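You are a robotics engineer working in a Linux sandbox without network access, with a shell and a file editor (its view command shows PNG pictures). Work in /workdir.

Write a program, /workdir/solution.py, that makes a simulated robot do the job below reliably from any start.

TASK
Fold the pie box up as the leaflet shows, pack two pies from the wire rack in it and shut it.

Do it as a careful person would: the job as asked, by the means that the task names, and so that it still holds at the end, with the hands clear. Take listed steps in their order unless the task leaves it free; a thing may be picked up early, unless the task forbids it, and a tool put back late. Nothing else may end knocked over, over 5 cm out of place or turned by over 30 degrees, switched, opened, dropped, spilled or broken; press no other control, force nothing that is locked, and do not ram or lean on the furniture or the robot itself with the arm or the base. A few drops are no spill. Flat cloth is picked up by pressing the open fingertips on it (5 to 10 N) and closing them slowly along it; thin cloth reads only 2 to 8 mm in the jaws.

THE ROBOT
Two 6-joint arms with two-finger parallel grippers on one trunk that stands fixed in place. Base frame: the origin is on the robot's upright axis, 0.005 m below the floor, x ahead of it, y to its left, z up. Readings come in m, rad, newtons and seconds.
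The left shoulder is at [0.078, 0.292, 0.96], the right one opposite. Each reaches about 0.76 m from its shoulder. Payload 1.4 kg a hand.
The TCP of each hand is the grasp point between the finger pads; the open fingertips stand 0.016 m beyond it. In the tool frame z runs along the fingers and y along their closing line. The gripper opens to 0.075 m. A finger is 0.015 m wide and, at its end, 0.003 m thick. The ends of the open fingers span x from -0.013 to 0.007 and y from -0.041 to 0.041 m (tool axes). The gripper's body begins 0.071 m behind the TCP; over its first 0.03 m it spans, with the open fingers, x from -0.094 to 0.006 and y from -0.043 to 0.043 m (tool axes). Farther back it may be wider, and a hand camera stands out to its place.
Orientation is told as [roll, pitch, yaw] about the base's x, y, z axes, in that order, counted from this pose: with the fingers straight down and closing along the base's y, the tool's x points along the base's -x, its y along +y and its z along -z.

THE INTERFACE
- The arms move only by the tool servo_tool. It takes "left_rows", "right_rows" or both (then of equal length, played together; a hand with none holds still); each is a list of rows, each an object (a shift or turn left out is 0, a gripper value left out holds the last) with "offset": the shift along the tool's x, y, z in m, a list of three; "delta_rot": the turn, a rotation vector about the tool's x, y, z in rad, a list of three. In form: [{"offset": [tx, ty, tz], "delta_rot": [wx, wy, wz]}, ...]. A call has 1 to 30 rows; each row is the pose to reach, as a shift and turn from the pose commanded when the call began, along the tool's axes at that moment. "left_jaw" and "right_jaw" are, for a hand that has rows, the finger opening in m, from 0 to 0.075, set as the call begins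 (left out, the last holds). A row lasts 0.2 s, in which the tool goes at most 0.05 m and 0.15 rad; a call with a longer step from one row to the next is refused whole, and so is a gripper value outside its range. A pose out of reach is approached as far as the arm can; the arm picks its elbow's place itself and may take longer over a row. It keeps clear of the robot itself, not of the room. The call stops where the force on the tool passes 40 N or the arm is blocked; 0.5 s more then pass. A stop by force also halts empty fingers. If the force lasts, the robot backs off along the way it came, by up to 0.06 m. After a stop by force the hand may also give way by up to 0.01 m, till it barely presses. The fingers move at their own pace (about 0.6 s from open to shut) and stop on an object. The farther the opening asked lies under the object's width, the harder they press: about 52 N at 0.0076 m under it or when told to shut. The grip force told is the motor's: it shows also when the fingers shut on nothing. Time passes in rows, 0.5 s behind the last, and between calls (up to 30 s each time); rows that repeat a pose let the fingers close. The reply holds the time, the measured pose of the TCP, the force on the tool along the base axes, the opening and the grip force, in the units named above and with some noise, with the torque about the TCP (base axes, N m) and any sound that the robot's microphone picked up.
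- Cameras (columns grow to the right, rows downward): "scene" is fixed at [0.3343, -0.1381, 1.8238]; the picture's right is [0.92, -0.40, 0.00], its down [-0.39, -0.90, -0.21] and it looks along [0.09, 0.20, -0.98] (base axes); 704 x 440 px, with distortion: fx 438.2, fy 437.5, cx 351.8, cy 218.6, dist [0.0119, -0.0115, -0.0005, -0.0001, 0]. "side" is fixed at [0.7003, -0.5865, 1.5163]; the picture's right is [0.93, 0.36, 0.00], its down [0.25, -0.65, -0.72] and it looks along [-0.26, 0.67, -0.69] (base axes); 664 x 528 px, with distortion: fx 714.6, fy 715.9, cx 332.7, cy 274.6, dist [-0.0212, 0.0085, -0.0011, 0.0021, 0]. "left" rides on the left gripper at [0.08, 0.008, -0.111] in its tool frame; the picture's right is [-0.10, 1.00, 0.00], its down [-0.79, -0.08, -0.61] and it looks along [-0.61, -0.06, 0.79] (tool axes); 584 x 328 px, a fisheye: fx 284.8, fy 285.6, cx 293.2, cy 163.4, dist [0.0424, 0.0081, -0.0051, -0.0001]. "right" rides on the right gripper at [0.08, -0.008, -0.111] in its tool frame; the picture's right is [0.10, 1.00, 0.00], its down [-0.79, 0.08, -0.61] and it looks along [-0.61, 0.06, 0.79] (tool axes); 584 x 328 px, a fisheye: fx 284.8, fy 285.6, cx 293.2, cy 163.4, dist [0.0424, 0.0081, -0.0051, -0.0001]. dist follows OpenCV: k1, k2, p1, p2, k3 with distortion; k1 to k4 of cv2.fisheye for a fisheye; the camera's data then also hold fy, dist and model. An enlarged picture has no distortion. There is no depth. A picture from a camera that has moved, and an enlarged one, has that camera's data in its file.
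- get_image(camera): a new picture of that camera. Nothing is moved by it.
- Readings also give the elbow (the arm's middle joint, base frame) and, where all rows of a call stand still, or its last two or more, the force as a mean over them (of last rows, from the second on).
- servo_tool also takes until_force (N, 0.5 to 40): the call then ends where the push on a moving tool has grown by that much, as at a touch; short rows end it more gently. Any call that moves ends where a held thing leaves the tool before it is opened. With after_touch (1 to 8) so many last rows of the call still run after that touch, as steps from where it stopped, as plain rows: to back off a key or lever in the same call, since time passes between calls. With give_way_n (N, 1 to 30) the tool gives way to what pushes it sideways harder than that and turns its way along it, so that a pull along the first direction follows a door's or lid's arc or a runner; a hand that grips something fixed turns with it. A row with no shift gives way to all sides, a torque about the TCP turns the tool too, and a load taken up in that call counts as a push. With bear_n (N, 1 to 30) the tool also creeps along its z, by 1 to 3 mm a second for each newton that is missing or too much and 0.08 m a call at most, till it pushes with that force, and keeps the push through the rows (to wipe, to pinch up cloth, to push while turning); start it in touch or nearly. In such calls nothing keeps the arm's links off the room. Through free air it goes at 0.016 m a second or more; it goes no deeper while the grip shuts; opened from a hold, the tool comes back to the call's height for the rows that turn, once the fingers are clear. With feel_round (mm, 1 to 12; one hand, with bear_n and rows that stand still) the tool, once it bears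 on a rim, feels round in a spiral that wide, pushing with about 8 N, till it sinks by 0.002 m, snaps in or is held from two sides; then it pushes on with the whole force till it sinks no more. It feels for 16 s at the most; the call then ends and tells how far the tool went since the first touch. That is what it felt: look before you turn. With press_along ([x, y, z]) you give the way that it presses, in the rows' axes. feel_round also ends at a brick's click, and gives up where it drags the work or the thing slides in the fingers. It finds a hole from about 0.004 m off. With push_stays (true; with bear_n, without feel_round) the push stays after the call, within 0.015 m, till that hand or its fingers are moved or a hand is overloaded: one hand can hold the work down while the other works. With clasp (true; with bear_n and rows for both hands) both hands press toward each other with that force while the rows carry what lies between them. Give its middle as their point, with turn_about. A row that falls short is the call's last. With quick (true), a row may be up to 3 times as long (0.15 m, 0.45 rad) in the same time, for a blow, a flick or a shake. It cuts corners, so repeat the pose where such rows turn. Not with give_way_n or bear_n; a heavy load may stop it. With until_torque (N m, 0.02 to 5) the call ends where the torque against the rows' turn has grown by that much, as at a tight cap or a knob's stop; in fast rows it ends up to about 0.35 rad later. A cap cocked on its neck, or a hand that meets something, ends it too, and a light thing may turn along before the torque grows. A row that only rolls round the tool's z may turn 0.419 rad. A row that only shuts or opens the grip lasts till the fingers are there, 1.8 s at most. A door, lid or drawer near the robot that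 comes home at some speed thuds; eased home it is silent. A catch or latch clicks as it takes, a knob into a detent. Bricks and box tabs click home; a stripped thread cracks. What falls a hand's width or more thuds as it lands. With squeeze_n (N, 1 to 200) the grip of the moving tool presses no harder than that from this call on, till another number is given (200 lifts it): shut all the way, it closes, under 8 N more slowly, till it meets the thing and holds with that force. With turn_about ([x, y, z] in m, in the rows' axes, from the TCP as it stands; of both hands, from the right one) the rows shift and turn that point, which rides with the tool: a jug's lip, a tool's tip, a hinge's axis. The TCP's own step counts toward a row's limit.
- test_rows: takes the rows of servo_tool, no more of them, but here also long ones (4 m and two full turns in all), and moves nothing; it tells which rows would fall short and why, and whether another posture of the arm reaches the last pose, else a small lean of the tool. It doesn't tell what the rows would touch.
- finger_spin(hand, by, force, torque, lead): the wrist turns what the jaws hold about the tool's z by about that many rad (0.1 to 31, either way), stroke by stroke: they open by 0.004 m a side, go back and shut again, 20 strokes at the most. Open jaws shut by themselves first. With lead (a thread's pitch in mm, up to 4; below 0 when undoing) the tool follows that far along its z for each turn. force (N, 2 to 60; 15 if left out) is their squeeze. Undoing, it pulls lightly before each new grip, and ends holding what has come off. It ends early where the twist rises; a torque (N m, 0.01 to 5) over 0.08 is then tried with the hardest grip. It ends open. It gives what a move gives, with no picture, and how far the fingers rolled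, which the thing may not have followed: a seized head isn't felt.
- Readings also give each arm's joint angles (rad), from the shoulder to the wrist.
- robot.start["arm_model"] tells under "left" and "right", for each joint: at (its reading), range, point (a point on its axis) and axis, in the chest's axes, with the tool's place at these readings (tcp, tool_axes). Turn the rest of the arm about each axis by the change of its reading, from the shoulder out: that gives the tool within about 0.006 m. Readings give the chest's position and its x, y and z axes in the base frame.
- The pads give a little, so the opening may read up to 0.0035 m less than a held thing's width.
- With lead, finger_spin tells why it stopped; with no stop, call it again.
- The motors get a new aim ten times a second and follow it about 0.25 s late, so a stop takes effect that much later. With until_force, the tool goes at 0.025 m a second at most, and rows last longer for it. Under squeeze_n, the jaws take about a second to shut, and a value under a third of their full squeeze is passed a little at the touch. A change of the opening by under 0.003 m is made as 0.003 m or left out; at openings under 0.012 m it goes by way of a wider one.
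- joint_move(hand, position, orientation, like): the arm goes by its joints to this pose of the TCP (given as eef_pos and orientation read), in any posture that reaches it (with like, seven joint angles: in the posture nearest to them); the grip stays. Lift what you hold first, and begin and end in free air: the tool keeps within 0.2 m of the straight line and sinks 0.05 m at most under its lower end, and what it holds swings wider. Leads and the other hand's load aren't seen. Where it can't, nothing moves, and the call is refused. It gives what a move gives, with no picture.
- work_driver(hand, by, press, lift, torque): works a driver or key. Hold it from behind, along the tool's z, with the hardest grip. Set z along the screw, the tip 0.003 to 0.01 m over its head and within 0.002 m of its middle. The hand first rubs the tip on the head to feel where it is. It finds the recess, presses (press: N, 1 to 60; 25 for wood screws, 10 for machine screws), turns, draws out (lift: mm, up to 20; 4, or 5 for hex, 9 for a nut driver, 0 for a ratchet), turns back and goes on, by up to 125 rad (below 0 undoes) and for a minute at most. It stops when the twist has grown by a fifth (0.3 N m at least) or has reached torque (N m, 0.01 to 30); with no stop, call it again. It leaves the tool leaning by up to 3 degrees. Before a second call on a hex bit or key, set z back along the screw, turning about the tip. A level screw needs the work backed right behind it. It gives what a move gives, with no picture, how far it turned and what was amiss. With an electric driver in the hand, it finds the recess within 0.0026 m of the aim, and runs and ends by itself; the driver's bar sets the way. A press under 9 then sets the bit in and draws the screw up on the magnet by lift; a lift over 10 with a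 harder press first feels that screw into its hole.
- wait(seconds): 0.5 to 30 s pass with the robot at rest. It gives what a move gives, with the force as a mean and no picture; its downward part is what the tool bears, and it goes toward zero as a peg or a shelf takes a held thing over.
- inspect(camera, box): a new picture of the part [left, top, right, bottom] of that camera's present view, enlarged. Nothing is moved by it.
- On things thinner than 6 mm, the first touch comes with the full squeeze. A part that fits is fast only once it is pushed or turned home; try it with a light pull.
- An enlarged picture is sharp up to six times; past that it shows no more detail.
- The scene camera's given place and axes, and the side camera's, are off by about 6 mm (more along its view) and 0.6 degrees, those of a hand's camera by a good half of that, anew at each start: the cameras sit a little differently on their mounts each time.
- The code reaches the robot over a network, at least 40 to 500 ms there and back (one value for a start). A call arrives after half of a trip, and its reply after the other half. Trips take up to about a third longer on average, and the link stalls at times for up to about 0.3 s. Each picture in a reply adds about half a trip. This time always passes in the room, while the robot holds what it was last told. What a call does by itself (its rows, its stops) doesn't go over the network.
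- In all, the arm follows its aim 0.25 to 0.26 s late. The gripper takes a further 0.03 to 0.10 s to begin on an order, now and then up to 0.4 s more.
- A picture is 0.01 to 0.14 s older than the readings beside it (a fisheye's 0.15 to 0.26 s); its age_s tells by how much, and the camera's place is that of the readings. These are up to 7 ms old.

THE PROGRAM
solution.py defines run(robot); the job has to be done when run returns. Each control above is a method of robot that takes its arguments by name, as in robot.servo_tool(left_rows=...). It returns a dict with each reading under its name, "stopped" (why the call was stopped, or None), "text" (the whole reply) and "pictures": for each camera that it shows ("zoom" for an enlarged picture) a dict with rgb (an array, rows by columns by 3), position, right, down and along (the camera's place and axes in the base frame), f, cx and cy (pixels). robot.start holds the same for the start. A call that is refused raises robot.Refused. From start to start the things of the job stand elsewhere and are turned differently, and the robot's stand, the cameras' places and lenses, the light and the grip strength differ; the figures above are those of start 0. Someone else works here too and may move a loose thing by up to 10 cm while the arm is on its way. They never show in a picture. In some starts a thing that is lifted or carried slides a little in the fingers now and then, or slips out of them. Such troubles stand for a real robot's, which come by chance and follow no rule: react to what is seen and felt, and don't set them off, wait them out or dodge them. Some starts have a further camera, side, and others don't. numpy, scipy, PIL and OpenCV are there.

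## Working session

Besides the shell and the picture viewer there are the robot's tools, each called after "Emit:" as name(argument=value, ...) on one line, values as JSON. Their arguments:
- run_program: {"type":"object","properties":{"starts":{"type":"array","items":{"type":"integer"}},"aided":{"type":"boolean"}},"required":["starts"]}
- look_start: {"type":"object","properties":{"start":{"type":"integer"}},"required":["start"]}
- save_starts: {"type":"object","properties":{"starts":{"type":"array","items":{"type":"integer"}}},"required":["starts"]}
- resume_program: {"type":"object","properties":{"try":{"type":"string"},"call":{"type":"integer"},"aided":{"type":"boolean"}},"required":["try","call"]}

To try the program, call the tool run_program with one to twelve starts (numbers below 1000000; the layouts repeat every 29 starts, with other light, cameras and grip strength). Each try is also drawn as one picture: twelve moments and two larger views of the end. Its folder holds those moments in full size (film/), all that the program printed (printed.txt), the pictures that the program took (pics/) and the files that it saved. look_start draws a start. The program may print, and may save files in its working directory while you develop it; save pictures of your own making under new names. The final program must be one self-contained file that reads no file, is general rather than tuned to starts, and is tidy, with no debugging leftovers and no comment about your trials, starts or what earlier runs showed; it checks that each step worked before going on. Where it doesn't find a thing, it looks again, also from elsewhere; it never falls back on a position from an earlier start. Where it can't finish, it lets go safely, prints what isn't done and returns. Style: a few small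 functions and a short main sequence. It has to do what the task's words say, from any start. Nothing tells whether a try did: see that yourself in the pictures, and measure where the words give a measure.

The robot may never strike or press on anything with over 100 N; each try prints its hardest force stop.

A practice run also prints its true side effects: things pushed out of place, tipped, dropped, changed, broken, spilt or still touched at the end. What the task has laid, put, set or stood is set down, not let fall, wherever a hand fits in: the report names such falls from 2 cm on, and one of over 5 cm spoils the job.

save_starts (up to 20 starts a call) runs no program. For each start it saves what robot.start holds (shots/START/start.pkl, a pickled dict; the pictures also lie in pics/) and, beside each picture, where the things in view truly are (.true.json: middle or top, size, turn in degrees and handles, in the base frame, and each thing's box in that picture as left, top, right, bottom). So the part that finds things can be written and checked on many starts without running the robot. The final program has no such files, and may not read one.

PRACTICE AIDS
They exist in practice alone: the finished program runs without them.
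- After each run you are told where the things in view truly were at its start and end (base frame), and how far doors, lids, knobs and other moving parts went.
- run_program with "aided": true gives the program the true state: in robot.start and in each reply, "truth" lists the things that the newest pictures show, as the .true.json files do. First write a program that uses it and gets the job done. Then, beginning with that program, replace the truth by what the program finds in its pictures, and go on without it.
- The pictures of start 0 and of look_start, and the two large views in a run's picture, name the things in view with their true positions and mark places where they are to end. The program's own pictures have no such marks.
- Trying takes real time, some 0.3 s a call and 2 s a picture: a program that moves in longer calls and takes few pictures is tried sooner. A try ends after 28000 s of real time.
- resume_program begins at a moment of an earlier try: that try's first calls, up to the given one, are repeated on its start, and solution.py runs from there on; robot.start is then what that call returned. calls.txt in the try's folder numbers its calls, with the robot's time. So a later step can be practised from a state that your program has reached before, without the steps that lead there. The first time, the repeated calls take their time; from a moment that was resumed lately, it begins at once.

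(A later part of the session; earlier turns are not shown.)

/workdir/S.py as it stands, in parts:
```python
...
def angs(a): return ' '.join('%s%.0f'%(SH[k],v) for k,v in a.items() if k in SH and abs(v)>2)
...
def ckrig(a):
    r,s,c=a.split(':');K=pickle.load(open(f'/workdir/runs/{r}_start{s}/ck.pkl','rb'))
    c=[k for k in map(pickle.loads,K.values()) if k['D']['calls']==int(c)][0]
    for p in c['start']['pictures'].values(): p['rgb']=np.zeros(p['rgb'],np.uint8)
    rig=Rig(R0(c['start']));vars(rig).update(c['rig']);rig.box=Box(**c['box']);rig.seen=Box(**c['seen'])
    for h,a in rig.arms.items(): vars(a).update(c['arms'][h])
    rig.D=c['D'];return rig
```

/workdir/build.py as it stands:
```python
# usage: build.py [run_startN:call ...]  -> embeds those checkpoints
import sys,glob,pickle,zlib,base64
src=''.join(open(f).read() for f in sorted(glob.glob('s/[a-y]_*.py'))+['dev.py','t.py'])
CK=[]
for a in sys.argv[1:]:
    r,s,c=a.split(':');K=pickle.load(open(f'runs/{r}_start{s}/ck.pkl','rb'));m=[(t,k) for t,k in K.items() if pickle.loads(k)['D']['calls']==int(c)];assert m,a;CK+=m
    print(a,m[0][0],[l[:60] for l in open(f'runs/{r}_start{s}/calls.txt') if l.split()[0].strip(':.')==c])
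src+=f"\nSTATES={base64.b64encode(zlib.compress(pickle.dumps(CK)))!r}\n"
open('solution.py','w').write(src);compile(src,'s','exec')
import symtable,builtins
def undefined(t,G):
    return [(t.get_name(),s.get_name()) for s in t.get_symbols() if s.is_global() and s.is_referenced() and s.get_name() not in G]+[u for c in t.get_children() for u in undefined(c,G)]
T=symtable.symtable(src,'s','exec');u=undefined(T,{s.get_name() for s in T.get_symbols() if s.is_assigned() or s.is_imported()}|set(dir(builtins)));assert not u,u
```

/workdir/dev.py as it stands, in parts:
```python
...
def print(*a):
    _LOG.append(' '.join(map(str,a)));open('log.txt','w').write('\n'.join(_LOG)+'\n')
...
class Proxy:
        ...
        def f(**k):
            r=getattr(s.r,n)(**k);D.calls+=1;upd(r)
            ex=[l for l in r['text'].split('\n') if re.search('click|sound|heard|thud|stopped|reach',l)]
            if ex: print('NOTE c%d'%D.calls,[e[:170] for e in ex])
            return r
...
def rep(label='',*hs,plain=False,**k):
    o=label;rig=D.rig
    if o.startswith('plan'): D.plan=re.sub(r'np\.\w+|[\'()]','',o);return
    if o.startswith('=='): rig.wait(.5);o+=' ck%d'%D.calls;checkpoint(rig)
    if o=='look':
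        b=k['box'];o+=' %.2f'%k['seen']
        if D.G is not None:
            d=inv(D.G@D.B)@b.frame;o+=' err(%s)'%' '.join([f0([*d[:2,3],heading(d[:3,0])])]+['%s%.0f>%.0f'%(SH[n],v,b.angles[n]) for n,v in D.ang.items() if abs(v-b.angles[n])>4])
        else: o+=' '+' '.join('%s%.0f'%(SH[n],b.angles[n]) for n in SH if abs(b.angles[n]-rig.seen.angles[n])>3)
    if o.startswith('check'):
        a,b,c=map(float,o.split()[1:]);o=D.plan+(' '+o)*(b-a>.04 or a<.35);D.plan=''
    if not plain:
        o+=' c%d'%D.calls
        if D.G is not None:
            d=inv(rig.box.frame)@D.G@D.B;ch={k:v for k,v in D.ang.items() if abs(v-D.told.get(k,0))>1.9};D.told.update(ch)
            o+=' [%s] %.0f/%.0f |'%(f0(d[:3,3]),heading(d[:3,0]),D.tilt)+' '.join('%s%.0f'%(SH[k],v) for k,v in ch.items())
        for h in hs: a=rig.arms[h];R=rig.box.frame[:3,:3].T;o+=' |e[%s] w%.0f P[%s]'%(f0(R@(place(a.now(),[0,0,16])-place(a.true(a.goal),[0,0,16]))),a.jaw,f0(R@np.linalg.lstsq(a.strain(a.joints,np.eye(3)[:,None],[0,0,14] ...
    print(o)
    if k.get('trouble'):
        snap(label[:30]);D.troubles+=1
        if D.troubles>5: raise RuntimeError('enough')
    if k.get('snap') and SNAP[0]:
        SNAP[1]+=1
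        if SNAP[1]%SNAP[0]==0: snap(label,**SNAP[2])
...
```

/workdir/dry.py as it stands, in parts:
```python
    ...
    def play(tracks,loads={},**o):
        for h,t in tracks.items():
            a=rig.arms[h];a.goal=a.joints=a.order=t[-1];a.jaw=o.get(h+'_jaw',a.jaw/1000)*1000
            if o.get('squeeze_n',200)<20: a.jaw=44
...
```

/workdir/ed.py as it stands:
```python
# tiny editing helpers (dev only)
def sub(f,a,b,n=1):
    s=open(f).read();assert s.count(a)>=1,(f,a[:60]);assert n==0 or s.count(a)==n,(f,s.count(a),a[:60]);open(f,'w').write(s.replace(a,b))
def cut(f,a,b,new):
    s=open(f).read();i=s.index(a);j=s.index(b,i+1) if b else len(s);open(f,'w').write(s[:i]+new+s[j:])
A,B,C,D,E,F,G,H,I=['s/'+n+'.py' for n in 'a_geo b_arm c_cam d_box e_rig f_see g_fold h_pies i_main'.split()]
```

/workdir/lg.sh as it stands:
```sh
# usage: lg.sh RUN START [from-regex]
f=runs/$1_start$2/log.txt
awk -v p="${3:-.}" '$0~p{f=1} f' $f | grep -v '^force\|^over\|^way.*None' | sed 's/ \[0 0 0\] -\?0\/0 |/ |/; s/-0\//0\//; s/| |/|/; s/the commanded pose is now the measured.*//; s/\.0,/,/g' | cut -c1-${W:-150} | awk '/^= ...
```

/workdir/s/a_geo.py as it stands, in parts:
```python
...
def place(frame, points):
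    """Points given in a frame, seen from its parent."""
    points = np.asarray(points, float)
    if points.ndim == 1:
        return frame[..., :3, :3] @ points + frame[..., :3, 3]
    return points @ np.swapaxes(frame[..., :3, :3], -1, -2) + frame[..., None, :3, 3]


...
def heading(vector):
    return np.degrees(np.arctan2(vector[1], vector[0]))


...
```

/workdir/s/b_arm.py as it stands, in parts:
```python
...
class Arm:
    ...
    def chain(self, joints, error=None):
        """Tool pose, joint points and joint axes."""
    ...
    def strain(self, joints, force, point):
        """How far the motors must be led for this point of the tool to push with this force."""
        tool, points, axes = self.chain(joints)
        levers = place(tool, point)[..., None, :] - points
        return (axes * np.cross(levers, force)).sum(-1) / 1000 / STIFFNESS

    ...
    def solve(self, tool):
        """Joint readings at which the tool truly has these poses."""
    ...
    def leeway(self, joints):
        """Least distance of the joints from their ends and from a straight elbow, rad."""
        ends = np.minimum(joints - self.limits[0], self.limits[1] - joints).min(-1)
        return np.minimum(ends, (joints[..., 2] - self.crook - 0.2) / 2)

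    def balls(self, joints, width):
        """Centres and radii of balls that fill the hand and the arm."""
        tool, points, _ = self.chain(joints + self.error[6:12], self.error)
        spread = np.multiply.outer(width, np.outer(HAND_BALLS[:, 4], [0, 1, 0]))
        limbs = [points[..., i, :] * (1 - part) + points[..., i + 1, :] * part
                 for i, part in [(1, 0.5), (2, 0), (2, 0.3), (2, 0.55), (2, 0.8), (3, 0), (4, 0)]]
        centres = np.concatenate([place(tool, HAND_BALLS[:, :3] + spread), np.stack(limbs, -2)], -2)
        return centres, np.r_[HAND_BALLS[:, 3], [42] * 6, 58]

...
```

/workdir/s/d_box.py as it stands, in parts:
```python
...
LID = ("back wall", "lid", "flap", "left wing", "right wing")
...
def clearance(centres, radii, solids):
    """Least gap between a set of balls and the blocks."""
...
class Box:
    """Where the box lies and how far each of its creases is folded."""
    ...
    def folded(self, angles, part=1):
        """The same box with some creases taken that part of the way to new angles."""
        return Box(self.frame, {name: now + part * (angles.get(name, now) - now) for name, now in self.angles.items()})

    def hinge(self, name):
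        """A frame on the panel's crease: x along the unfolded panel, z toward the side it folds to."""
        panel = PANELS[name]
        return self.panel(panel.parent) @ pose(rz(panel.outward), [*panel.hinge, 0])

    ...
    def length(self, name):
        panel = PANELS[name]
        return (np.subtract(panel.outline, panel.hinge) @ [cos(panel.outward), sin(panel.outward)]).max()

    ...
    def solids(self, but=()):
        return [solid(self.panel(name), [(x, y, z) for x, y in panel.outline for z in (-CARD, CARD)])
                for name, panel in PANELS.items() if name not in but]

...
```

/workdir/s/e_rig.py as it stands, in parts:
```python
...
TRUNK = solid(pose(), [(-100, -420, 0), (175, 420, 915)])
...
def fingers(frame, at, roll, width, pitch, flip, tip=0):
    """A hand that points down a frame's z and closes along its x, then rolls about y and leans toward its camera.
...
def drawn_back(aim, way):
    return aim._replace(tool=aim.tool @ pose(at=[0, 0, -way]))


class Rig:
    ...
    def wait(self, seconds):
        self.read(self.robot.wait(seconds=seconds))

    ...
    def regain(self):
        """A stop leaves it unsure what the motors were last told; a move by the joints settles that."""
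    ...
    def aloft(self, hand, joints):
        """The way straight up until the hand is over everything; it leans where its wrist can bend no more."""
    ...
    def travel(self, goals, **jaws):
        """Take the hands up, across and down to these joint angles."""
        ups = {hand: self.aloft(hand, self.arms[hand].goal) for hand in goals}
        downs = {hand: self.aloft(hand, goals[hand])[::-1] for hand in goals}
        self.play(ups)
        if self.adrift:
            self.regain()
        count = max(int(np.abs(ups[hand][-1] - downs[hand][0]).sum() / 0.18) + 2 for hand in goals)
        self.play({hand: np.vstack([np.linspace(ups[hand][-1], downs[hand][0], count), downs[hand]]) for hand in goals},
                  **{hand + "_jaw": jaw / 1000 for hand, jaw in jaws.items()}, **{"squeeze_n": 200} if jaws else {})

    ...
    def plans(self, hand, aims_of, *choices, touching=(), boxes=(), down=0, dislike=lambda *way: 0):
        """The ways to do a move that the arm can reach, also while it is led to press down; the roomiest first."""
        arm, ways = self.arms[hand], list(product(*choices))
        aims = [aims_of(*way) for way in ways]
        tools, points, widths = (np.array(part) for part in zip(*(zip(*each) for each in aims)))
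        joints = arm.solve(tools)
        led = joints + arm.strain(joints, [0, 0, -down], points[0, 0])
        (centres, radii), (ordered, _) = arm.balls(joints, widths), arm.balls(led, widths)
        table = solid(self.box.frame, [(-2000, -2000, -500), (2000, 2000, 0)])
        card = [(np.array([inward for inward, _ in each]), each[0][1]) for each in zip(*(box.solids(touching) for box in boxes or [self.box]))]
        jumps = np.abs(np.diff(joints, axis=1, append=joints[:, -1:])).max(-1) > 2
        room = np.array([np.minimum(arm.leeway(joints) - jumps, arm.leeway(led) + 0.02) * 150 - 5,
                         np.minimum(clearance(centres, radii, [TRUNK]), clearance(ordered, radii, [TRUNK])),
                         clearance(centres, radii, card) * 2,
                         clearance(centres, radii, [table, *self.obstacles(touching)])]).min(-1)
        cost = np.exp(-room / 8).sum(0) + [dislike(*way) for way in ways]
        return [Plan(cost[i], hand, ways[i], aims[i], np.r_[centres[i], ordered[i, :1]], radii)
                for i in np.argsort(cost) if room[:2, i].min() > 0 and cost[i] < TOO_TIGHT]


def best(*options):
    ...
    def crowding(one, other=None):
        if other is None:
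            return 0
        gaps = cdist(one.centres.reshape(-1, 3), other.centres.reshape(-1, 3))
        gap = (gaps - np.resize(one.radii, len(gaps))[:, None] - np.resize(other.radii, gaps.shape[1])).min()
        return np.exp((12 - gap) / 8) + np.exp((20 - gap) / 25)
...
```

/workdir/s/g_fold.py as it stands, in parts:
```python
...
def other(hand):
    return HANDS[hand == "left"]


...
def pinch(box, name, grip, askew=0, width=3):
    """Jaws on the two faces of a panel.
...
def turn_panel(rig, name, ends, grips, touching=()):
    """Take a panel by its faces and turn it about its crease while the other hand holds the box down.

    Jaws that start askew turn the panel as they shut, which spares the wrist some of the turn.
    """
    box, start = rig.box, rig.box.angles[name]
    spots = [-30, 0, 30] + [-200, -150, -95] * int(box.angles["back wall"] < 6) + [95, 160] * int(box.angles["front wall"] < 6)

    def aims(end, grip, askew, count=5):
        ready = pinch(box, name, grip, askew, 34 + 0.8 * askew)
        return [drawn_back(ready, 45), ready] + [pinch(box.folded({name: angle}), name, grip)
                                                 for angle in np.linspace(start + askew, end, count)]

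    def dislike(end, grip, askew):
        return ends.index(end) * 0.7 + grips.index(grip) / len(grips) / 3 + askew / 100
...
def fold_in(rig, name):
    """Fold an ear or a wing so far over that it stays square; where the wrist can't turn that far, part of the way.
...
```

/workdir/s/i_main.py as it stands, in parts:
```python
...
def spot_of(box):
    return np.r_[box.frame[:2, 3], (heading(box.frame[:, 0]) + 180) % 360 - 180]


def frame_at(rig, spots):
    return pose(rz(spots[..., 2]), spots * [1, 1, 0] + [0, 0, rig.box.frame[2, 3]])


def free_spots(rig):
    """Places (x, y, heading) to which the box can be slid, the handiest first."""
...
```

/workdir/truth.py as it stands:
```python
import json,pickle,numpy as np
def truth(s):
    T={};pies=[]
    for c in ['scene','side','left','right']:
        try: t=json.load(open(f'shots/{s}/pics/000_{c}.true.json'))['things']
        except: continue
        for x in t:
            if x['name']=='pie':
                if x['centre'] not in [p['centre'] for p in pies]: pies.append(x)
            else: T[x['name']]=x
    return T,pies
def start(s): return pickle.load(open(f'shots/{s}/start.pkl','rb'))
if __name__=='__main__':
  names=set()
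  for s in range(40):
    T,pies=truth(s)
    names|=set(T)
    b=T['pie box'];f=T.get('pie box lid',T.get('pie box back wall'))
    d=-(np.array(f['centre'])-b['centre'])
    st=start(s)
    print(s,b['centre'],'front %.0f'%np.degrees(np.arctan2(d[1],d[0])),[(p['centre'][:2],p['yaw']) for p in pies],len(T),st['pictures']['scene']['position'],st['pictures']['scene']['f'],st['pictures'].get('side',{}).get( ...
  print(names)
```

```bash
cd /workdir && for s in 16 17 19; do echo "--- $s"; W=125 bash lg.sh 075 $s | cut -c1-640 | tail -$((s==19?11:7)) ; done
```

```text
--- 16
== pull_rack () ck910 plan 1.01 [l, 1.01, left, array[45. , 50. ,  2.5], 72, 0, 50] check 0.31 0.31 0; NOTE c920 ['stopped in row 4 (left hand): the force on the tool passed its limit at 40 N (the readings are from after the sto; TROUBLE stopped in row 4 (left hand): the force on the tool passed its limit at 40 N (the readings are from after the stop); ; look 0.52 err(-1 0 0) c931 [1 0 0] 0/0 |; rack 0.73; pie 1.00; pie 1.00; 
== pull_rack () ck940 plan 0.93 [l, 0.93, left, array[45. , 50. ,  2.5], 72, 0, 50] check 0.31 0.31 0; dragged c951 [1 0 0] 0/0 |e[4 -14 -13] w75 P[-7 -2 -6]; look 0.52 err(-1 0 0) c959 [1 0 0] 0/0 |; rack 0.75; pie 1.00; pie 1.00; 
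== pack_pie () ck968 TROUBLE out of reach c968 [1 0 0] 0/0 |e[0 1 2] w0 P[0 0 -1] |e[1 0 2] w0 P[0 0 -1]; look 0.52 err(-1 1 0) c977 [1 0 0] 0/0 |; rack 0.74; pie 1.00; pie 1.00; 
== pack_pie () ck986 TROUBLE out of reach c986 [1 -1 0] 0/0 |e[1 1 -1] w0 P[0 0 1] |e[0 1 0] w0 P[0 0 0]; look 0.51 err(-1 0 0) c995 [1 -1 0] 0/0 |; rack 0.74; pie 1.00; pie 1.00; 
== pack_pie () ck1004 TROUBLE out of reach c1004 [1 0 0] 0/0 |e[1 1 0] w0 P[0 0 0] |e[1 1 0] w0 P[0 0 0]; look 0.52 err(-1 0 0) c1013 [1 0 0] 0/0 |; rack 0.74; pie 1.00; pie 1.00; 
== pack_pie () ck1022 TROUBLE out of reach c1022 [1 0 0] 0/0 |e[0 0 0] w0 P[0 0 0] |e[0 0 2] w0 P[0 0 -2]; look 0.52 err(-1 1 0) c1031 [1 0 0] 0/0 |; rack 0.74; pie 1.00; pie 1.00; 
== pack_pie () ck1040 TROUBLE out of reach c1040 [1 -1 0] 0/0 |e[1 1 1] w0 P[0 0 -1] |e[1 0 2] w0 P[0 0 -2]; EXC RuntimeError('enough') [('run', 1779), ('main', 1785), ('pack_pies', 1651), ('attempt', 1603), ('rep', 1741)]; END [('186 263 26', 0), ('250 199 26', 0)] LS89 RS89 LF90 LB91 RB90 FW89 WT91 BW26 LID0 FL57 LW89 RW89 RF90 IW88; 
--- 17
== press_tabs () ck578 plan 0.02 [l, 0.02, -90, 0, -1] check 0.34 0.36 1; tab c586 [1 -1 0] 0/0 |WT90 IW89 |e[-1 -2 -1] w0 P[0 0 -22]; tab c591 [1 -1 0] 0/0 |e[0 -2 -1] w0 P[0 0 -22]; look 0.58 err(-1 0 0) c598 [1 -1 0] 0/0 |; 
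== tip_box ('back wall', 84) ck599 plan 2.32 [l, 2.32, left side, 0, 15, -1]; led c608 [0 -2 4] 0/3 |BW30 |e[-1 -1 2] w2 P[0 0 -1]; look 0.57 err(-2 0 0) c616 [0 -2 0] 1/0 |; 
== fold_in ('left wing',) ck617 way 2.6 [435 -10 -85]; plan 0.00 [r, 0, left side, 0, 15, 1]; led c624 [129 -14 5] -13/4 |e[-4 -2 1] w2 P[0 1 -1]; look 0.59 err(-2 0 0 LID-1>-5) c632 [-1 -3 0] 1/0 |BW28; TROUBLE out of reach c632 [2 0 0] 0/0 |e[-2 1 1] w0 P[0 0 -1] |e[-1 2 1] w0 P[-1 0 -1]; look 0.59 err(-2 0 0) c641 [2 0 0] 0/0 |; 
== fold_in ('left wing',) ck642 TROUBLE out of reach c642 [2 0 0] 0/0 |e[0 0 1] w0 P[1 0 -1] |e[1 0 1] w0 P[-1 0 -1]; look 0.59 err(-2 0 0) c651 [2 0 0] 0/0 |; 
== fold_in ('left wing',) ck652 TROUBLE out of reach c652 [2 0 0] 0/0 |e[-1 -1 1] w0 P[1 0 -1] |e[0 0 0] w0 P[0 0 0]; look 0.59 err(-2 0 0) c661 [2 0 0] 0/0 |; 
== fold_in ('left wing',) ck662 TROUBLE out of reach c662 [2 0 0] 0/0 |e[0 -1 1] w0 P[0 0 0] |e[1 -1 0] w0 P[0 0 0]; look 0.59 err(-2 0 0) c671 [2 0 0] 0/0 |; 
== fold_in ('left wing',) ck672 TROUBLE out of reach c672 [2 0 0] 0/0 |e[-1 0 3] w0 P[1 0 -2] |e[-1 1 2] w0 P[0 0 -1]; look 0.59 err(-2 0 0) c681 [2 0 0] 0/0 |; EXC Trouble(Trouble('out of reach')) [('run', 1779), ('main', 1785), ('raise_lid', 1641), ('attempt', 1609)]; END [('170 129 27', 0), ('167 41 26', 0)] LS90 RS89 LF90 LB90 RB90 FW89 WT90 IW89 BW28 LID-1 LW1 FL0 RW0 RF90; 
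--- 19
== fold_in ('left front ear',) ck410 plan 2.82 [l, 0.22, 160, 46, -3, -90, -1, 0, r, 0.58, 160, 35, 0, 35, 15]; NOTE c417 ['right hand out of reach, approached as far as the arm can: row 2 (row 2: the arm would meet the other arm; short ; TROUBLE a move fell short c417 [-1 0 1] 0/0 |e[0 1 0] w34 P[0 0 0] |e[-2 -1 1] w0 P[0 0 0]; look 0.52 err(0 0 0) c428 [9 -1 1] -1/0 |; 
== fold_in ('left front ear',) ck429 plan 2.22 [r, 2.14, 105, 46, -3, -90, -1, 45, l, 0.06, -200, 0, 0, 0, 0]; ready c437 [0 0 1] 0/0 |e[-2 2 2] w70 P[0 0 -1]; turned c441 [0 -1 1] 0/1 |LS85 LF104 BW-2 |e[-1 2 -1] w2 P[0 0 1]; look 0.50 err(0 0 0) c451 [0 -1 0] 0/0 |LF57; 
== fold_in ('left front ear',) ck452 plan 0.78 [r, 0.67, 160, 46, -3, -100, -1, 0, l, 0.06, -200, 0, 0, 0, 0]; ready c460 |e[-2 -1 2] w34 P[0 0 -1]; turned c464 [0 0 1] 0/0 |LF159 BW-0 |e[-1 1 3] w2 P[0 0 -1]; look 0.53 err(0 0 0) c474 |LF92; 
== fold_in ('right front ear',) ck475 plan 2.08 [r, 1.99, 105, 46, 3, 55, -1, 25, l, 0.06, -200, 0, 0, 0, 0]; ready c483 |e[1 2 3] w54 P[0 0 -1]; turned c487 [0 2 1] 0/1 |RF104 BW-3 LID2 |e[0 -2 -4] w2 P[0 0 1]; look 0.53 err(0 0 0) c497 [0 2 0] 0/0 |RF58 BW-0 LID0; 
== fold_in ('right front ear',) ck498 plan 1.76 [l, 0.68, 160, 46, 3, 85, -1, 25, r, 0.77, 160, -35, -45, 35, 0]; ready c506 |e[1 0 2] w54 P[0 0 -1]; turned c510 [1 0 6] 0/4 |RS84 RF160 FW2 |e[1 -1 0] w2 P[0 0 0]; look 0.53 err(0 0 0 LF92>96) c520 [0 0 1] 0/0 |RS82 RF92 FW-0; 
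== fold_in ('left back ear',) ck521 plan 1.02 [l, 0.62, 160, 46, 3, 90, 1, 25, r, 0.3, 160, 35, 0, 18, 15]; ready c530 [0 0 1] 0/0 |e[1 0 -1] w54 P[-1 -1 4]; turned c534 [0 -2 1] 0/0 |LB159 |e[-1 0 0] w2 P[0 0 0]; look 0.54 err(0 0 0) c544 [0 -2 1] 0/0 |LB92; 
== fold_in ('right back ear',) ck545 plan 0.82 [l, 0.45, 160, 46, -3, -85, 1, 0, r, 0.18, 160, -35, 90, -18, 15]; ready c553 [0 0 1] 0/0 |e[0 1 2] w34 P[0 0 -1]; turned c557 |RB160 |e[-1 0 1] w2 P[0 0 0]; look 0.54 err(0 0 0) c567 [0 0 1] 0/0 |RB92; 
== tip_box ('front wall', 55) ck568 way 0.0 [385 230 -85]; plan 0.00 [l, 0, right side, 20, 0, 1]; led c575 [-54 27 0] -4/0 |RS92 |e[1 -3 1] w2 P[0 0 0]; look 0.52 err(0 0 0) c583 [2 -3 0] 0/0 |RS88; plan 0.01 [l, 0.01, left side, 0, -30, -1]; led c591 [1 -1 0] 0/0 |LS92 FW21 |e[0 0 -1] w2 P[0 0 1]; look 0.51 err(0 0 0) c599 [1 -1 0] 0/0 |LS88; 
== roll_front () ck600 plan 1.49 [r, 0.31, 30, -1, l, 0.92, -45, 0, 45, -35, 0]; repinch c656 [3 0 1] 0/1 |WT88 IW76 |e[-2 1 8] w16 P[0 1 -2]; repinch c658 [3 0 0] 0/0 |WT84 IW79 |e[-2 3 9] w16 P[-1 0 -2]; repinch c660 [3 0 0] 0/0 |WT82 IW82 |e[-3 3 8] w16 P[0 0 -2]; repinch c662 [3 0 0] 0/0 |FW90 WT79 IW87 |e[-3 2 8] w15 P[0 0 -2]; repinch c664 [3 0 0] 0/0 |IW90 |e[-2 2 7] w15 P[0 0 -1]; repinch c666 [3 1 0] 0/0 |WT73 IW96 |e[-2 2 7] w13 P[0 0 -2]; pinch c668 [3 1 0] 0/0 |WT69 IW111 |e[0 2 7] w9 P[-1 0 -2]; stroked c670 [3 1 0] 0/0 |e[3 -2 -1] w9 P[0 1 -19]; look 0.58 err(0 0 0 LF88>93 WT54>74 IW63>41) c679 [2 0 0] 0/0 |LS87 RS88 F
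== roll_front () ck680 plan 1.51 [r, 0.3, 30, -1, l, 0.96, -45, 0, 45, -35, 0]; TROUBLE the card did not give way as it should c704 [1 0 0] 0/0 |e[-1 -1 -1] w0 P[1 0 -19] |e[-11 4 25] w47 P[-10 8 -14]; look 0.58 err(0 0 0 LF88>92 WT56>69 IW57>43) c713 |LS88 RS88 LF88 RF85 FW46 WT56 IW57; 
== roll_front () ck714 plan 1.47 [r, 0.3, 30, -1, l, 0.92, -45, 0, 45, -35, 0]; TROUBLE the card did not give way as it should c737 |e[-3 2 -1] w0 P[1 0 -19] |e[-12 3 24] w47 P[-8 8 -13]; look 0.56 err(0 0 0 WT56>67 IW54>43) c746 [-1 0 0] 0/0 |LS88 RS83 LF92 RF89 FW48 WT56 IW54; EXC Trouble(Trouble('the card did not give way as it should')) [('run', 1779), ('main', 1785), ('close_front', 1634), ('attem; END [('292 10 27', 1), ('374 43 28', 1)] LS88 RS83 LF92 RF89 LB92 RB92 FW48 WT56 IW54 BW-0 LID-0 LW0 FL0 RW0; 
```

```bash
cd /workdir && cat > pics.py <<'E'
# pics.py RUN START CALL [CALL..]: pictures taken at those calls (calls.txt numbering) -> v/p.jpg
import sys,glob,cv2,numpy as np
def pics(r,s):
    d=f'runs/{r}_start{s}';C=[int(l.split()[0]) for l in open(d+'/calls.txt') if l[0].isdigit() and l.split()[-1] in('get_image','inspect')]
    P=sorted(glob.glob(d+'/pics/*.png'),key=lambda f:int(f.split('/')[-1].split('_')[0]));P=[p for p in P if not p.split('/')[-1].startswith('000')]
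    assert len(P)==len(C),(len(P),len(C));return dict(zip(C,P))
if __name__=='__main__':
    M=pics(*sys.argv[1:3]);I=[cv2.imread(M[min(M,key=lambda k:abs(k-int(c)))]) for c in sys.argv[3:]]
    I=[cv2.resize(i,None,fx=330/i.shape[0],fy=330/i.shape[0],interpolation=cv2.INTER_AREA) for i in I]
    R=[np.hstack(I[i:i+3]) for i in range(0,len(I),3)];w=max(r.shape[1] for r in R)
    cv2.imwrite('v/p.jpg',np.vstack([cv2.copyMakeBorder(r,0,0,0,w-r.shape[1],0) for r in R]))
E
python3 pics.py 075 4 516 522 523
```

```text
(no output)
```

View /workdir/v/p.jpg

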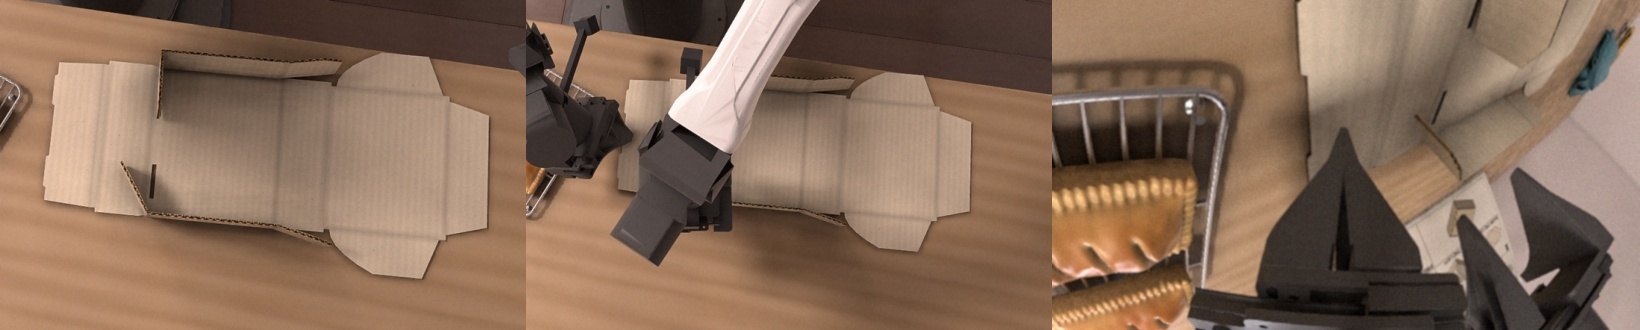

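```bash
cd /workdir && cat > t.py <<'E'
def main(robot):
    def show(r):
        print(r['time'],[(t['name'],t['centre'],t.get('yaw'),t.get('tilt')) for t in r.get('truth',[]) if t['name']=='pie box'],r.get('right_eef_pos'),r.get('right_contact_force'),r.get('left_eef_pos'))
    show(robot.start)
    r=robot.get_image(camera='scene');show(r)
    for i in range(3): show(robot.wait(seconds=.5))
    show(robot.get_image(camera='right'));show(robot.get_image(camera='scene'))
E
python3 build.py
cat > x.py <<'E'
from S import *
import S
rig=ckrig('075:9:154');a=rig.arms['left'];h=rig.box.hinge('left side');edge=rig.box.length('left side')
for roll in(-2.6,22.5):
  aim=fingers(h,(edge-71.3,0,0),roll,72,-10,-1,-1);j=a.solve(aim.tool);led=j+a.strain(j,[0,0,-20],aim.point)
  for q in j,led:
    c,r=a.balls(q,72);i=np.argsort(c[:,0]-r)[:4];print(roll,[(k,c[k].round().tolist(),r[k]) for k in i],'wrist',c[-1].round(),c[-2].round());print(a.chain(q)[0][:3].round(2).tolist())
print(a.error[:12].round(3))
E
python3 x.py; grep -h "robot's body" runs/0[4-7]*/log.txt | cut -c1-200 | sort | uniq -c | head; grep -l test_rows runs/*/calls.txt
```

```text
-2.6 [(np.int64(32), [123.0, 241.0, 1075.0], np.float64(42.0)), (np.int64(33), [160.0, 198.0, 1193.0], np.float64(42.0)), (np.int64(34), [184.0, 173.0, 1127.0], np.float64(42.0)), (np.int64(35), [205.0, 151.0, 1071.0], np.float64(42.0))] wrist [265.  89. 895.] [241. 114. 971.]
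[[0.09, 0.99, 0.09, 250.47], [0.99, -0.09, 0.08, 170.11], [0.09, 0.08, -0.99, 737.43]]
-2.6 [(np.int64(32), [127.0, 236.0, 1072.0], np.float64(42.0)), (np.int64(33), [169.0, 188.0, 1186.0], np.float64(42.0)), (np.int64(34), [190.0, 167.0, 1117.0], np.float64(42.0)), (np.int64(10), [173.0, 118.0, 794.0], np.float64(15.0))] wrist [256.  99. 876.] [237. 118. 954.]
[[0.09, 0.99, -0.08, 213.47], [1.0, -0.09, 0.05, 174.43], [0.04, -0.08, -1.0, 718.45]]
22.5 [(np.int64(32), [150.0, 235.0, 1061.0], np.float64(42.0)), (np.int64(33), [212.0, 184.0, 1164.0], np.float64(42.0)), (np.int64(34), [250.0, 155.0, 1105.0], np.float64(42.0)), (np.int64(7), [232.0, 122.0, 814.0], np.float64(13.0))] wrist [342.  84. 885.] [337.  87. 968.]
[[0.15, 0.94, -0.32, 260.97], [0.98, -0.11, 0.15, 172.23], [0.11, -0.34, -0.93, 748.36]]
22.5 [(np.int64(32), [155.0, 231.0, 1055.0], np.float64(42.0)), (np.int64(33), [222.0, 176.0, 1154.0], np.float64(42.0)), (np.int64(34), [256.0, 150.0, 1091.0], np.float64(42.0)), (np.int64(7), [234.0, 113.0, 787.0], np.float64(13.0))] wrist [344.  83. 864.] [334.  90. 946.]
[[0.16, 0.94, -0.3, 264.94], [0.99, -0.15, 0.05, 154.94], [0.0, -0.31, -0.95, 716.85]]
[12.83 -1.13 -3.08  0.   -0.02 -0.    0.    0.    0.    0.08  0.03 -0.05]
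      1 NOTE ["left hand out of reach, approached as far as the arm can: row 2 (row 2: the arm would meet the robot's body; short by 0.01 m and 0.0 rad)"]
      1 NOTE ["left hand out of reach, approached as far as the arm can: row 2 (row 2: the arm would meet the robot's body; short by 0.013 m and 0.052 rad)"]
      1 NOTE ["left hand out of reach, approached as far as the arm can: row 3 (row 3: the arm would meet the robot's body; short by 0.017 m and 0.052 rad)"]
      1 NOTE c163 ["left hand out of reach, approached as far as the arm can: row 1 (row 1: the arm would meet the robot's body; short by 0.003 m and 0.017 rad)"]
      1 NOTE c167 ["left hand out of reach, approached as far as the arm can: row 2 (row 2: the arm would meet the robot's body; short by 0.025 m and 0.017 rad)"]
      1 NOTE c168 ["left hand out of reach, approached as far as the arm can: row 2 (row 2: the arm would meet the robot's body; short by 0.024 m and 0.017 rad)"]
      1 NOTE c603 ["right hand out of reach, approached as far as the arm can: row 19 (row 19: the arm would meet the robot's body; short by 0.004 m and 0.017 rad)"]
      1 left hand would fall short: row 2 (row 2: the arm would meet the robot's body; short by 0.114 m and 0.0 rad; no clear posture reaches the last pose from here)
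      1 right hand would fall short: row 2 (row 2: the arm would meet the robot's body; short by 0.05 m and 0.0 rad; no clear posture reaches the last pose from here)
runs/004_start7/calls.txt
runs/051_start1/calls.txt
```

Emit:
resume_program(try="075_start4", call=526, aided=true)

```text
start 4: the program ran to its end; ended at 1167 s after 1 calls; force stops 0; side effects: pie box on the floor; picture: runs/076_start4/film.png
truly, at the start (base frame, m): pie box middle [0.486, 0.115, 0.727], turned -17.0 degrees; pie middle [0.455, -0.137, 0.753], turned -20.0 degrees; pie box inside top [0.486, 0.117, 0.729], turned -17.0 degrees; pie middle [0.374, -0.101, 0.753], turned -27.0 degrees; pie box left side middle [0.384, 0.148, 0.727], turned to 0.0 degrees (shut 90.0, open 0.0); pie box left back ear middle [0.412, 0.237, 0.727], turned to 0.0 degrees (shut 90.0, open 0.0); pie box left front ear middle [0.355, 0.057, 0.727], turned to -0.0 degrees (shut 90.0, open 0.0); pie box back wall middle [0.514, 0.206, 0.727], turned to -0.0 degrees (shut 90.0, open 0.0); pie box front wall middle [0.457, 0.025, 0.727], turned to -0.0 degrees (shut 90.0, open 0.0); pie box left lid wing middle [0.45, 0.323, 0.727], turned to 0.0 degrees (shut 90.0, open 0.0); wire rack middle [0.414, -0.119, 0.733], turned -114.0 degrees; pie box wall top middle [0.449, -0.003, 0.727], turned to -0.0 degrees (shut 90.0, open 0.0); pie box inner wall middle [0.44, -0.03, 0.727], turned to -0.0 degrees (shut 90.0, open 0.0); pie box lid middle [0.541, 0.291, 0.727], turned to -0.0 degrees (shut 90.0, open 0.0); pie box right side middle [0.588, 0.083, 0.727], turned to -0.0 degrees (shut 90.0, open 0.0); pie box right back ear middle [0.616, 0.173, 0.727], turned to 0.0 degrees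 (shut 90.0, open 0.0)
truly, at the end (base frame, m): pie box middle [0.028, 0.75, -0.003], turned -94.0 degrees; pie middle [0.455, -0.137, 0.753], turned -20.0 degrees; pie box inside top [0.029, 0.75, -0.001], turned -94.0 degrees; pie middle [0.374, -0.101, 0.753], turned -27.0 degrees; wire rack middle [0.414, -0.119, 0.733], turned -114.0 degrees; box leaflet middle [0.807, 0.188, 0.858], turned -94.0 degrees
truly, parts that move: pie box left side turns from 90 (shut) to 0 (open) degrees: 0 at the start, 0 to 145.9 on the way, 85.1 at the end; pie box left back ear turns from 90 (shut) to 0 (open) degrees: 0 at the start, -27 to 0.7 on the way, -10.6 at the end; pie box left front ear turns from 90 (shut) to 0 (open) degrees: -0 at the start, -27 to 160 on the way, 92.2 at the end; pie box back wall turns from 90 (shut) to 0 (open) degrees: -0 at the start, -4.3 to 0.1 on the way, 0 at the end; pie box front wall turns from 90 (shut) to 0 (open) degrees: -0 at the start, -0 to 1.1 on the way, -0 at the end; pie box left lid wing turns from 90 (shut) to 0 (open) degrees: 0 at the start, 0 to 0.1 on the way, 0.1 at the end; pie box wall top turns from 90 (shut) to 0 (open) degrees: -0 at the start, -0.1 to 0.1 on the way, 0 at the end; pie box inner wall turns from 90 (shut) to 0 (open) degrees: -0 at the start, -0.1 to -0 on the way, 0 at the end
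```

```bash
cd /workdir; cat runs/076_start4/log.txt | cut -c1-250; cat runs/076_start4/calls.txt | tail -3; ls runs/076_start4/film; grep -l "160, 0, -45, 35\|160, [-0-9]*, [-0-9]*, -\?35" runs/0[67]*/log.txt | wc -l;  grep -ho "r, [0-9.]*, 160, [-0-9]*, [-0-9]*, -\?35, [0-9]*\]" runs/0[67]*/log.txt | wc -l
```

```text
1166.8 [('pie box', [0.139, 0.606, 0.557], 149.0, 58)] [0.3983, 0.0138, 0.7357] [0.4, 0.3, 16.3] [0.4335, 0.092, 0.8197]
EXC KeyError('time') [('run', 1779), ('main', 1787), ('show', 1785)]
END [] 
525 1165.2 s servo_tool
526 1166.8 s servo_tool
527 1167.0 s get_image
00_0s.png
01_42s.png
02_81s.png
03_130s.png
04_200s.png
05_288s.png
06_415s.png
07_572s.png
08_792s.png
09_929s.png
10_1092s.png
11_1167s.png
35
69
```

```bash
cd /workdir && python3 - <<'E'
from ed import *
sub(B,'''        levers = place(tool, point)[..., None, :] - points
''','''        levers = place(tool, point[..., None, :]) - points
''')
sub(B,'''    def balls(self, joints, width):
        """Centres and radii of balls that fill the hand and the arm."""
        tool, points, _ = self.chain(joints + self.error[6:12], self.error)
''','''    def balls(self, joints, width, truly=True):
        """Centres and radii of balls that fill the hand and the arm, where these truly are or where the robot believes them."""
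        tool, points, _ = self.chain(joints + self.error[6:12] * truly, self.error * truly)
''')
sub(E,'''        (centres, radii), (ordered, _) = arm.balls(joints, widths), arm.balls(led, widths)
''','''        (centres, radii), (ordered, _) = arm.balls(joints, widths), arm.balls(led, widths, truly=False)
''')
sub(E,'np.r_[centres[i], ordered[i, :1]], radii)','(centres[i], ordered[i]), radii)')
sub(E,'''        gaps = cdist(one.centres.reshape(-1, 3), other.centres.reshape(-1, 3))
''','''        gaps = np.minimum(*(cdist(a.reshape(-1, 3), b.reshape(-1, 3)) for a, b in zip(one.centres, other.centres)))
''')
cut(E,'''        ups = {hand: self.aloft(hand, self.arms[hand].goal) for hand in goals}''','''                  **{hand + "_jaw": jaw / 1000 for''','''        def rise():
            self.play({hand: self.aloft(hand, self.arms[hand].goal) for hand in goals})
        if self.adrift:
            with suppress(Trouble):
                rise()
            self.regain()
        rise()
        ups, downs = {hand: self.arms[hand].goal for hand in goals}, {hand: self.aloft(hand, goals[hand])[::-1] for hand in goals}
        count = max(int(np.abs(ups[hand] - downs[hand][0]).sum() / 0.18) + 2 for hand in goals)
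        self.play({hand: np.vstack([np.linspace(ups[hand], downs[hand][0], count), downs[hand]]) for hand in goals},
''')
sub(G,'[95, 160]','[95, 152]')
sub('dev.py','[0,0,14]).T','np.array([0,0,14.])).T')
E
cat > x.py <<'E'
from S import *
import S
from multiprocessing import Pool
def one(ck):
    rig=ckrig(ck);o=[ck+' %s '%spot_of(rig.box).round()+angs(rig.box.angles)+' err %s %s'%tuple(a.error[9:12].round(2) for a in rig.arms.values())]
    sp=free_spots(rig);o.append('%d spots x %s y %s'%(len(sp),np.unique(sp[:,0]),np.unique(sp[:,1])))
    def cost(frame):
        t=copy(rig);t.box=Box(frame,rig.box.angles)
        try: return next(fold_in(t,'left wing'))
        except Trouble: return 99
    for h in(-85,-73,-61):
        o.append(f'h{h}: '+' | '.join(' '.join(('%.1f'%cost(frame_at(rig,np.array([x,y,h])))).replace('99.0','--')+'*'*bool((sp==[x,y,h]).all(1).any()) for x in(435,460,485,510)) for y in(-50,30,110)))
    return '\n'.join(o)
for o in Pool(2).imap(one,['075:17:642','075:11:766']): print(o)
E
grep -B3 -A6 "out of reach" runs/075_start{7,11}/log.txt -h | grep "^==\|^way\|^plan\|TROUB" | cut -c1-90; time python3 x.py
```

```text
plan 0.00 [r, 0.0, left side, 0, 15, 1]
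TROUBLE out of reach c781 [2 0 0] -0/0 | |e[-1 -3 -1] w0 P[-1 1 1] |e[-1 0 2] w0 P[-1 0 -1
== fold_in ('right wing',) ck791
way 1.1 [435 110 -61]
plan 0.00 [r, 0.0, left side, 0, 15, 1]
plan 0.01 [l, 0.01, left side, -20, 0, -1]
TROUBLE out of reach c756 [2 0 0] -0/0 | |e[0 2 0] w0 P[0 0 0] |e[1 0 0] w0 P[0 0 0]
== fold_in ('left wing',) ck766
way 0.4 None
plan 1.86 [l, 1.78, 156, 34, -8, -70, -1, 45, r, 0.06, 30, 0, 0, 0, 0]
075:17:642 [431.  -7. -84.] FW90 WT90 IW90 BW30 LID-3 FL2 LS90 LF90 LB91 RS90 RF90 RB91 err [ 0.03 -0.03  0.03] [-0.05 -0.01 -0.01]
302 spots x [310 335 360 385 410 435 460] y [-90 -50 -10  30  70 110 150 190 230 270 310]
h-85: 1.2 1.5 1.8 2.1 | -- 2.8 2.6 2.6 | -- -- -- --
h-73: -- -- 1.6 0.8 | --* --* 1.4 1.5 | --* -- -- 2.6
h-61: -- -- -- -- | --* --* -- -- | --* -- -- --
075:11:766 [435. -10. -84.] FW90 WT90 IW90 BW29 FL3 LS90 LF90 LB91 RS90 RW6 RF90 RB92 err [-0.06 -0.01  0.06] [ 0.01 -0.03 -0.  ]
424 spots x [360 385 410 435 460 485 510] y [-10  30  70 110 150 190 230 270 310]
h-85: 1.0 0.8 0.7 0.8 | --* 1.9* 1.8* 2.5* | --* --* --* --*
h-73: -- -- 1.1 0.6 | --* --* 0.9* 0.7* | --* --* 2.5* 1.8*
h-61: -- -- -- -- | --* --* --* --* | --* --* --* --*
real	0m17.689s
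user	0m31.020s
sys	0m0.532s
```

```bash
cd /workdir && sed -i 's/led = joints + arm.strain(joints, \[0, 0, -down\], points\[0, 0\])/led = joints + arm.strain(joints, [0, 0, -down], points)/' s/e_rig.py && cat > x.py <<'E'
from S import *
rig=ckrig('075:17:642');box=rig.box;name='left wing';up=int(np.sign(box.hinge(name)[2,1]));a=rig.arms['left']
print(np.degrees(a.limits).round(),up, 'leaflet',rig.leaflet[:3,3].round(),heading(rig.leaflet[:,0]).round(),'rack',rig.rack[:3,3].round())
for side in(90,70,60,50,40):
    g=(34,8*up,side*up,up);askew=45
    ready=pinch(box,name,g,askew,34+.8*askew);A=[drawn_back(ready,45),ready]+[pinch(box.folded({name:x}),name,g) for x in(45,75,105,135,156)]
    J=a.solve(np.array([x.tool for x in A]));c,r=a.balls(J,np.array([x.width for x in A]))
    print(side,'lee',np.degrees(a.leeway(J)).round(),'j',np.argmin(np.minimum(J-a.limits[0],a.limits[1]-J),1),'trunk',clearance(c,r,[TRUNK]).min().round(),'card',clearance(c,r,box.solids((name,)+LID[1:3])).round(),'lid',clearance(c,r,box.solids((name,))).round())
    if side==70: print(np.degrees(J).round())
E
python3 x.py; W=200 bash lg.sh 075 0 "left wing" | cut -c1-620 | head -7;  W=200 bash lg.sh 075 18 "left wing" | cut -c1-620 | head -4 | tail -2
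```

```text
[[-148.  -88.    2.  -88.    2. -118.]
 [ 173.  118.  175.   88.  178.  118.]] -1 leaflet [539. 195. 753.] 18.0 rack [ 533. -167.  747.]
90 lee [-41. -15.  -9.  24.  26.  26.  26.] j [5 5 5 5 4 4 4] trunk 19.0 card [157. 113. 113. 114. 114.  89.  64.] lid [21. 20. 26. 26. 19.  3. -6.]
70 lee [ 6.  3.  7. 28. 45. 39. 27.] j [2 2 2 2 4 3 3] trunk -5.0 card [158. 114. 114. 115. 115.  77.  33.] lid [46. 31. 36. 37. 35. 18. -7.]
[[   1.  -21.  169.    5.   47. -112.]
 [  13.   -3.  172.  -25.   53.  -98.]
 [  15.   -9.  168.  -17.   54.  -96.]
 [  13.   -1.  147.   10.   52.  -77.]
 [   9.   16.  126.   31.   47.  -63.]
 [   4.   34.  106.   49.   42.  -51.]
 [   1.   47.   95.   61.   38.  -43.]]
60 lee [ 2.  1.  6. 31. 47. 28. 13.] j [2 2 2 2 3 3 3] trunk -14.0 card [154. 110. 113. 114. 114.  72.  24.] lid [58. 35. 41. 42. 39. 25. -5.]
50 lee [ 2.  2.  7. 34. 44. 18.  0.] j [2 2 2 2 3 3 3] trunk -20.0 card [149. 105. 109. 110. 110.  70.  23.] lid [68. 39. 46. 46. 43. 28.  1.]
40 lee [  6.   6.  11.  39.  37.   8. -13.] j [2 2 2 2 3 3 3] trunk -24.0 card [143. 100. 104. 105. 105.  69.  14.] lid [76. 43. 49. 50. 47. 31.  7.]

== fold_in ('left wing',) ck684 way 1.9 [510 110 -73]; plan 0.00 [l, 0, left side, -20, 0, -1]; led c691 [15 117 4] 11/3 |e[0 -3 -1] w2 P[0 0 1]; look 0.52 err(-1 -1 0 LB89>84) c699 [1 -3 0] 0/0 |BW29; plan 1.89 [l, 1.65, 135, 34, -8, -60, -1, 45, r, 0.21, 0, 0, -45, 18, 30]; ready c708 [1 1 0] 0/0 |e[-3 -3 -2] w70 P[2 3 -3]; turned c712 [0 2 0] 0/0 |BW26 LID2 LW132 |e[-1 1 0] w2 P[1 0 0]; look 0.49 err(-1 -1 0 LB89>84 LID-0>-4) c722 [0 2 0] 0/0 |LID-0 LW76; 
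== fold_in ('left wing',) ck723 plan 0.87 [l, 0.65, 156, 34, -8, -100, -1, 45, r, 0.21, 0, 0, -45, 18, 30]; ready c731 [1 1 0] 0/0 |e[-1 0 2] w70 P[2 1 -1]; TROUBLE the jaws did not get hold of the card c733 [1 1 0] 0/0 |e[-1 0 1] w0 P[0 0 0] |e[4 -3 -3] w0 P[0 1 -16]; look 0.50 err(0 -1 0 LB89>84) c742 [2 0 0] 0/0 |BW24; 
== fold_in ('left wing',) ck743 plan 1.19 [l, 0.98, 156, 34, -8, -100, -1, 45, r, 0.21, 0, 0, -45, 18, 30]; ready c751 [1 1 0] 0/0 |BW20 LID-3 |e[-1 -2 0] w70 P[0 0 0]; turned c755 [-1 1 0] 3/0 |FL-20 LW149 |e[2 3 2] w2 P[-1 -1 0]; look 0.51 err(0 -1 0 LB89>84 LID-3>-7) c765 [-2 0 0] 1/0 |BW22 FL-0 LW89; 
== fold_in ('left wing',) ck766 plan 1.27 [l, 1.05, 156, 34, -8, -100, -1, 45, r, 0.21, 0, 0, -45, 18, 30]; ready c774 [1 0 0] 0/0 |BW17 |e[-1 -2 2] w70 P[1 1 -1]; TROUBLE the jaws did not get hold of the card c776 [1 0 0] 0/0 |e[1 0 0] w0 P[-1 0 0] |e[2 -5 -3] w0 P[0 0 -16]; look 0.51 err(0 -1 0 LB89>84) c785 [2 -1 0] 0/0 |BW22; 
== fold_in ('right wing',) ck786 way 1.7 [410 150 -49]; plan 0.00 [l, 0, left side, -20, 0, -1]; led c793 [-69 -73 4] 23/3 |e[2 3 0] w2 P[0 0 -1]; look 0.52 err(0 0 0 LB89>84) c801 [1 3 0] 0/0 |; plan 1.60 [l, 1.5, 105, 34, 8, 80, 1, 0, r, 0.09, 30, 0, 90, -18, 0]; ready c810 |e[-1 -1 0] w34 P[0 0 0]; turned c814 [1 0 0] 0/0 |RW105 |e[-1 2 0] w2 P[1 0 -1]; look 0.51 err(0 -1 0 LB89>84) c825 |RW57; 
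== fold_in ('right wing',) ck826 way 1.4 [410 150 -61]; plan 0.00 [l, 0, right side, 0, 15, 1]; led c833 [-1 0 4] -12/3 |e[-1 1 1] w2 P[0 0 0]; look 0.52 err(-1 0 0 LB89>84 LW89>79) c841 [-1 2 0] 0/0 |BW24; plan 1.41 [l, 1.29, 135, 34, 8, 60, 1, 25, r, 0.09, 30, 0, 90, -18, 0]; ready c850 [1 0 0] 0/0 |e[-2 -1 2] w54 P[1 0 -1]; turned c854 [0 1 0] 0/0 |LID3 RW136 |e[-1 2 1] w2 P[1 1 -1]; look 0.52 err(-1 0 0 LB89>84 LW89>79) c865 [1 0 0] 0/0 |BW22 LID0 RW81; 
== fold_in ('left wing',) ck705 plan 0.94 [l, 0.89, 156, 34, -8, -110, -1, 45, r, 0.04, 30, 0, 90, 0, 0]; ready c714 [4 3 0] -3/0 |BW26 LID-2 LW73 |e[-3 0 -1] w70 P[2 0 -1]; TROUBLE the jaws did not get hold of the card c716 [3 4 0] -4/0 |e[-1 2 1] w0 P[-1 -1 0] |e[1 1 0] w0 P[0 0 -16]; look 0.49 err(-1 -2 0) c725 [4 2 0] -4/0 |LW70; 
== fold_in ('left wing',) ck726 way 0.7 [385  70 -85]; plan 0.00 [r, 0, left side, 20, 0, 1]; led c733 [-77 -70 7] 3/4 |e[3 2 3] w2 P[0 0 -1]; look 0.50 err(-1 -1 0 LID-2>2) c741 [7 2 0] 0/0 |; plan 0.65 [l, 0.59, 156, 34, -8, -90, -1, 45, r, 0.04, 30, 0, 90, 0, 0]; ready c750 [1 1 0] 0/0 |e[-1 0 0] w70 P[0 0 0]; turned c754 [0 -1 0] 2/0 |LID0 FL-15 LW153 |e[2 -4 -1] w2 P[-1 1 1]; look 0.49 err(-1 -1 0) c765 [0 0 0] 1/0 |LID-3 FL0 LW92; 
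```

```bash
cd /workdir && W=170 bash lg.sh 075 16 "pull_rack" | cut -c1-420 | head -3; grep -n "TROUBLE stopped" runs/075_start16/log.txt | cut -c150-400; python3 pics.py 075 16 943 944 962 && python3 - <<'E'
import cv2,numpy as np
a=cv2.imread('v/p.jpg');b=cv2.imread('runs/075_start16/snaps.jpg')[:316,:400]
cv2.imwrite('v/p.jpg',np.hstack([a,cv2.copyMakeBorder(b,0,14,0,0,0)]))
E
```

```text
== pull_rack () ck854 plan 1.16 [l, 1.16, left, array[45. , 50. ,  2.5], 72, 0, 50] check 0.31 0.31 0; dragged c865 [1 -1 0] 0/0 |e[3 -12 -13] w75 P[-7 -2 -5]; look 0.52 err(-1 0 0) c873 [1 -1 0] 0/0 |; rack 0.75; pie 1.00; pie 1.00; 
== pull_rack () ck882 plan 1.08 [l, 1.08, left, array[45. , 50. ,  2.5], 72, 0, 50] check 0.31 0.31 1; dragged c893 [1 0 0] 0/0 |e[2 -12 -13] w75 P[-7 -2 -6]; look 0.51 err(-1 0 0) c901 [1 0 0] 0/0 |; rack 0.75; pie 1.00; pie 1.00; 
s now the measured one c920 [1 0 0] -0/0 | |e[1 -1 -1] w75 P[0 0 0] |e[0 0 0] w0 P[0 0 0]
```

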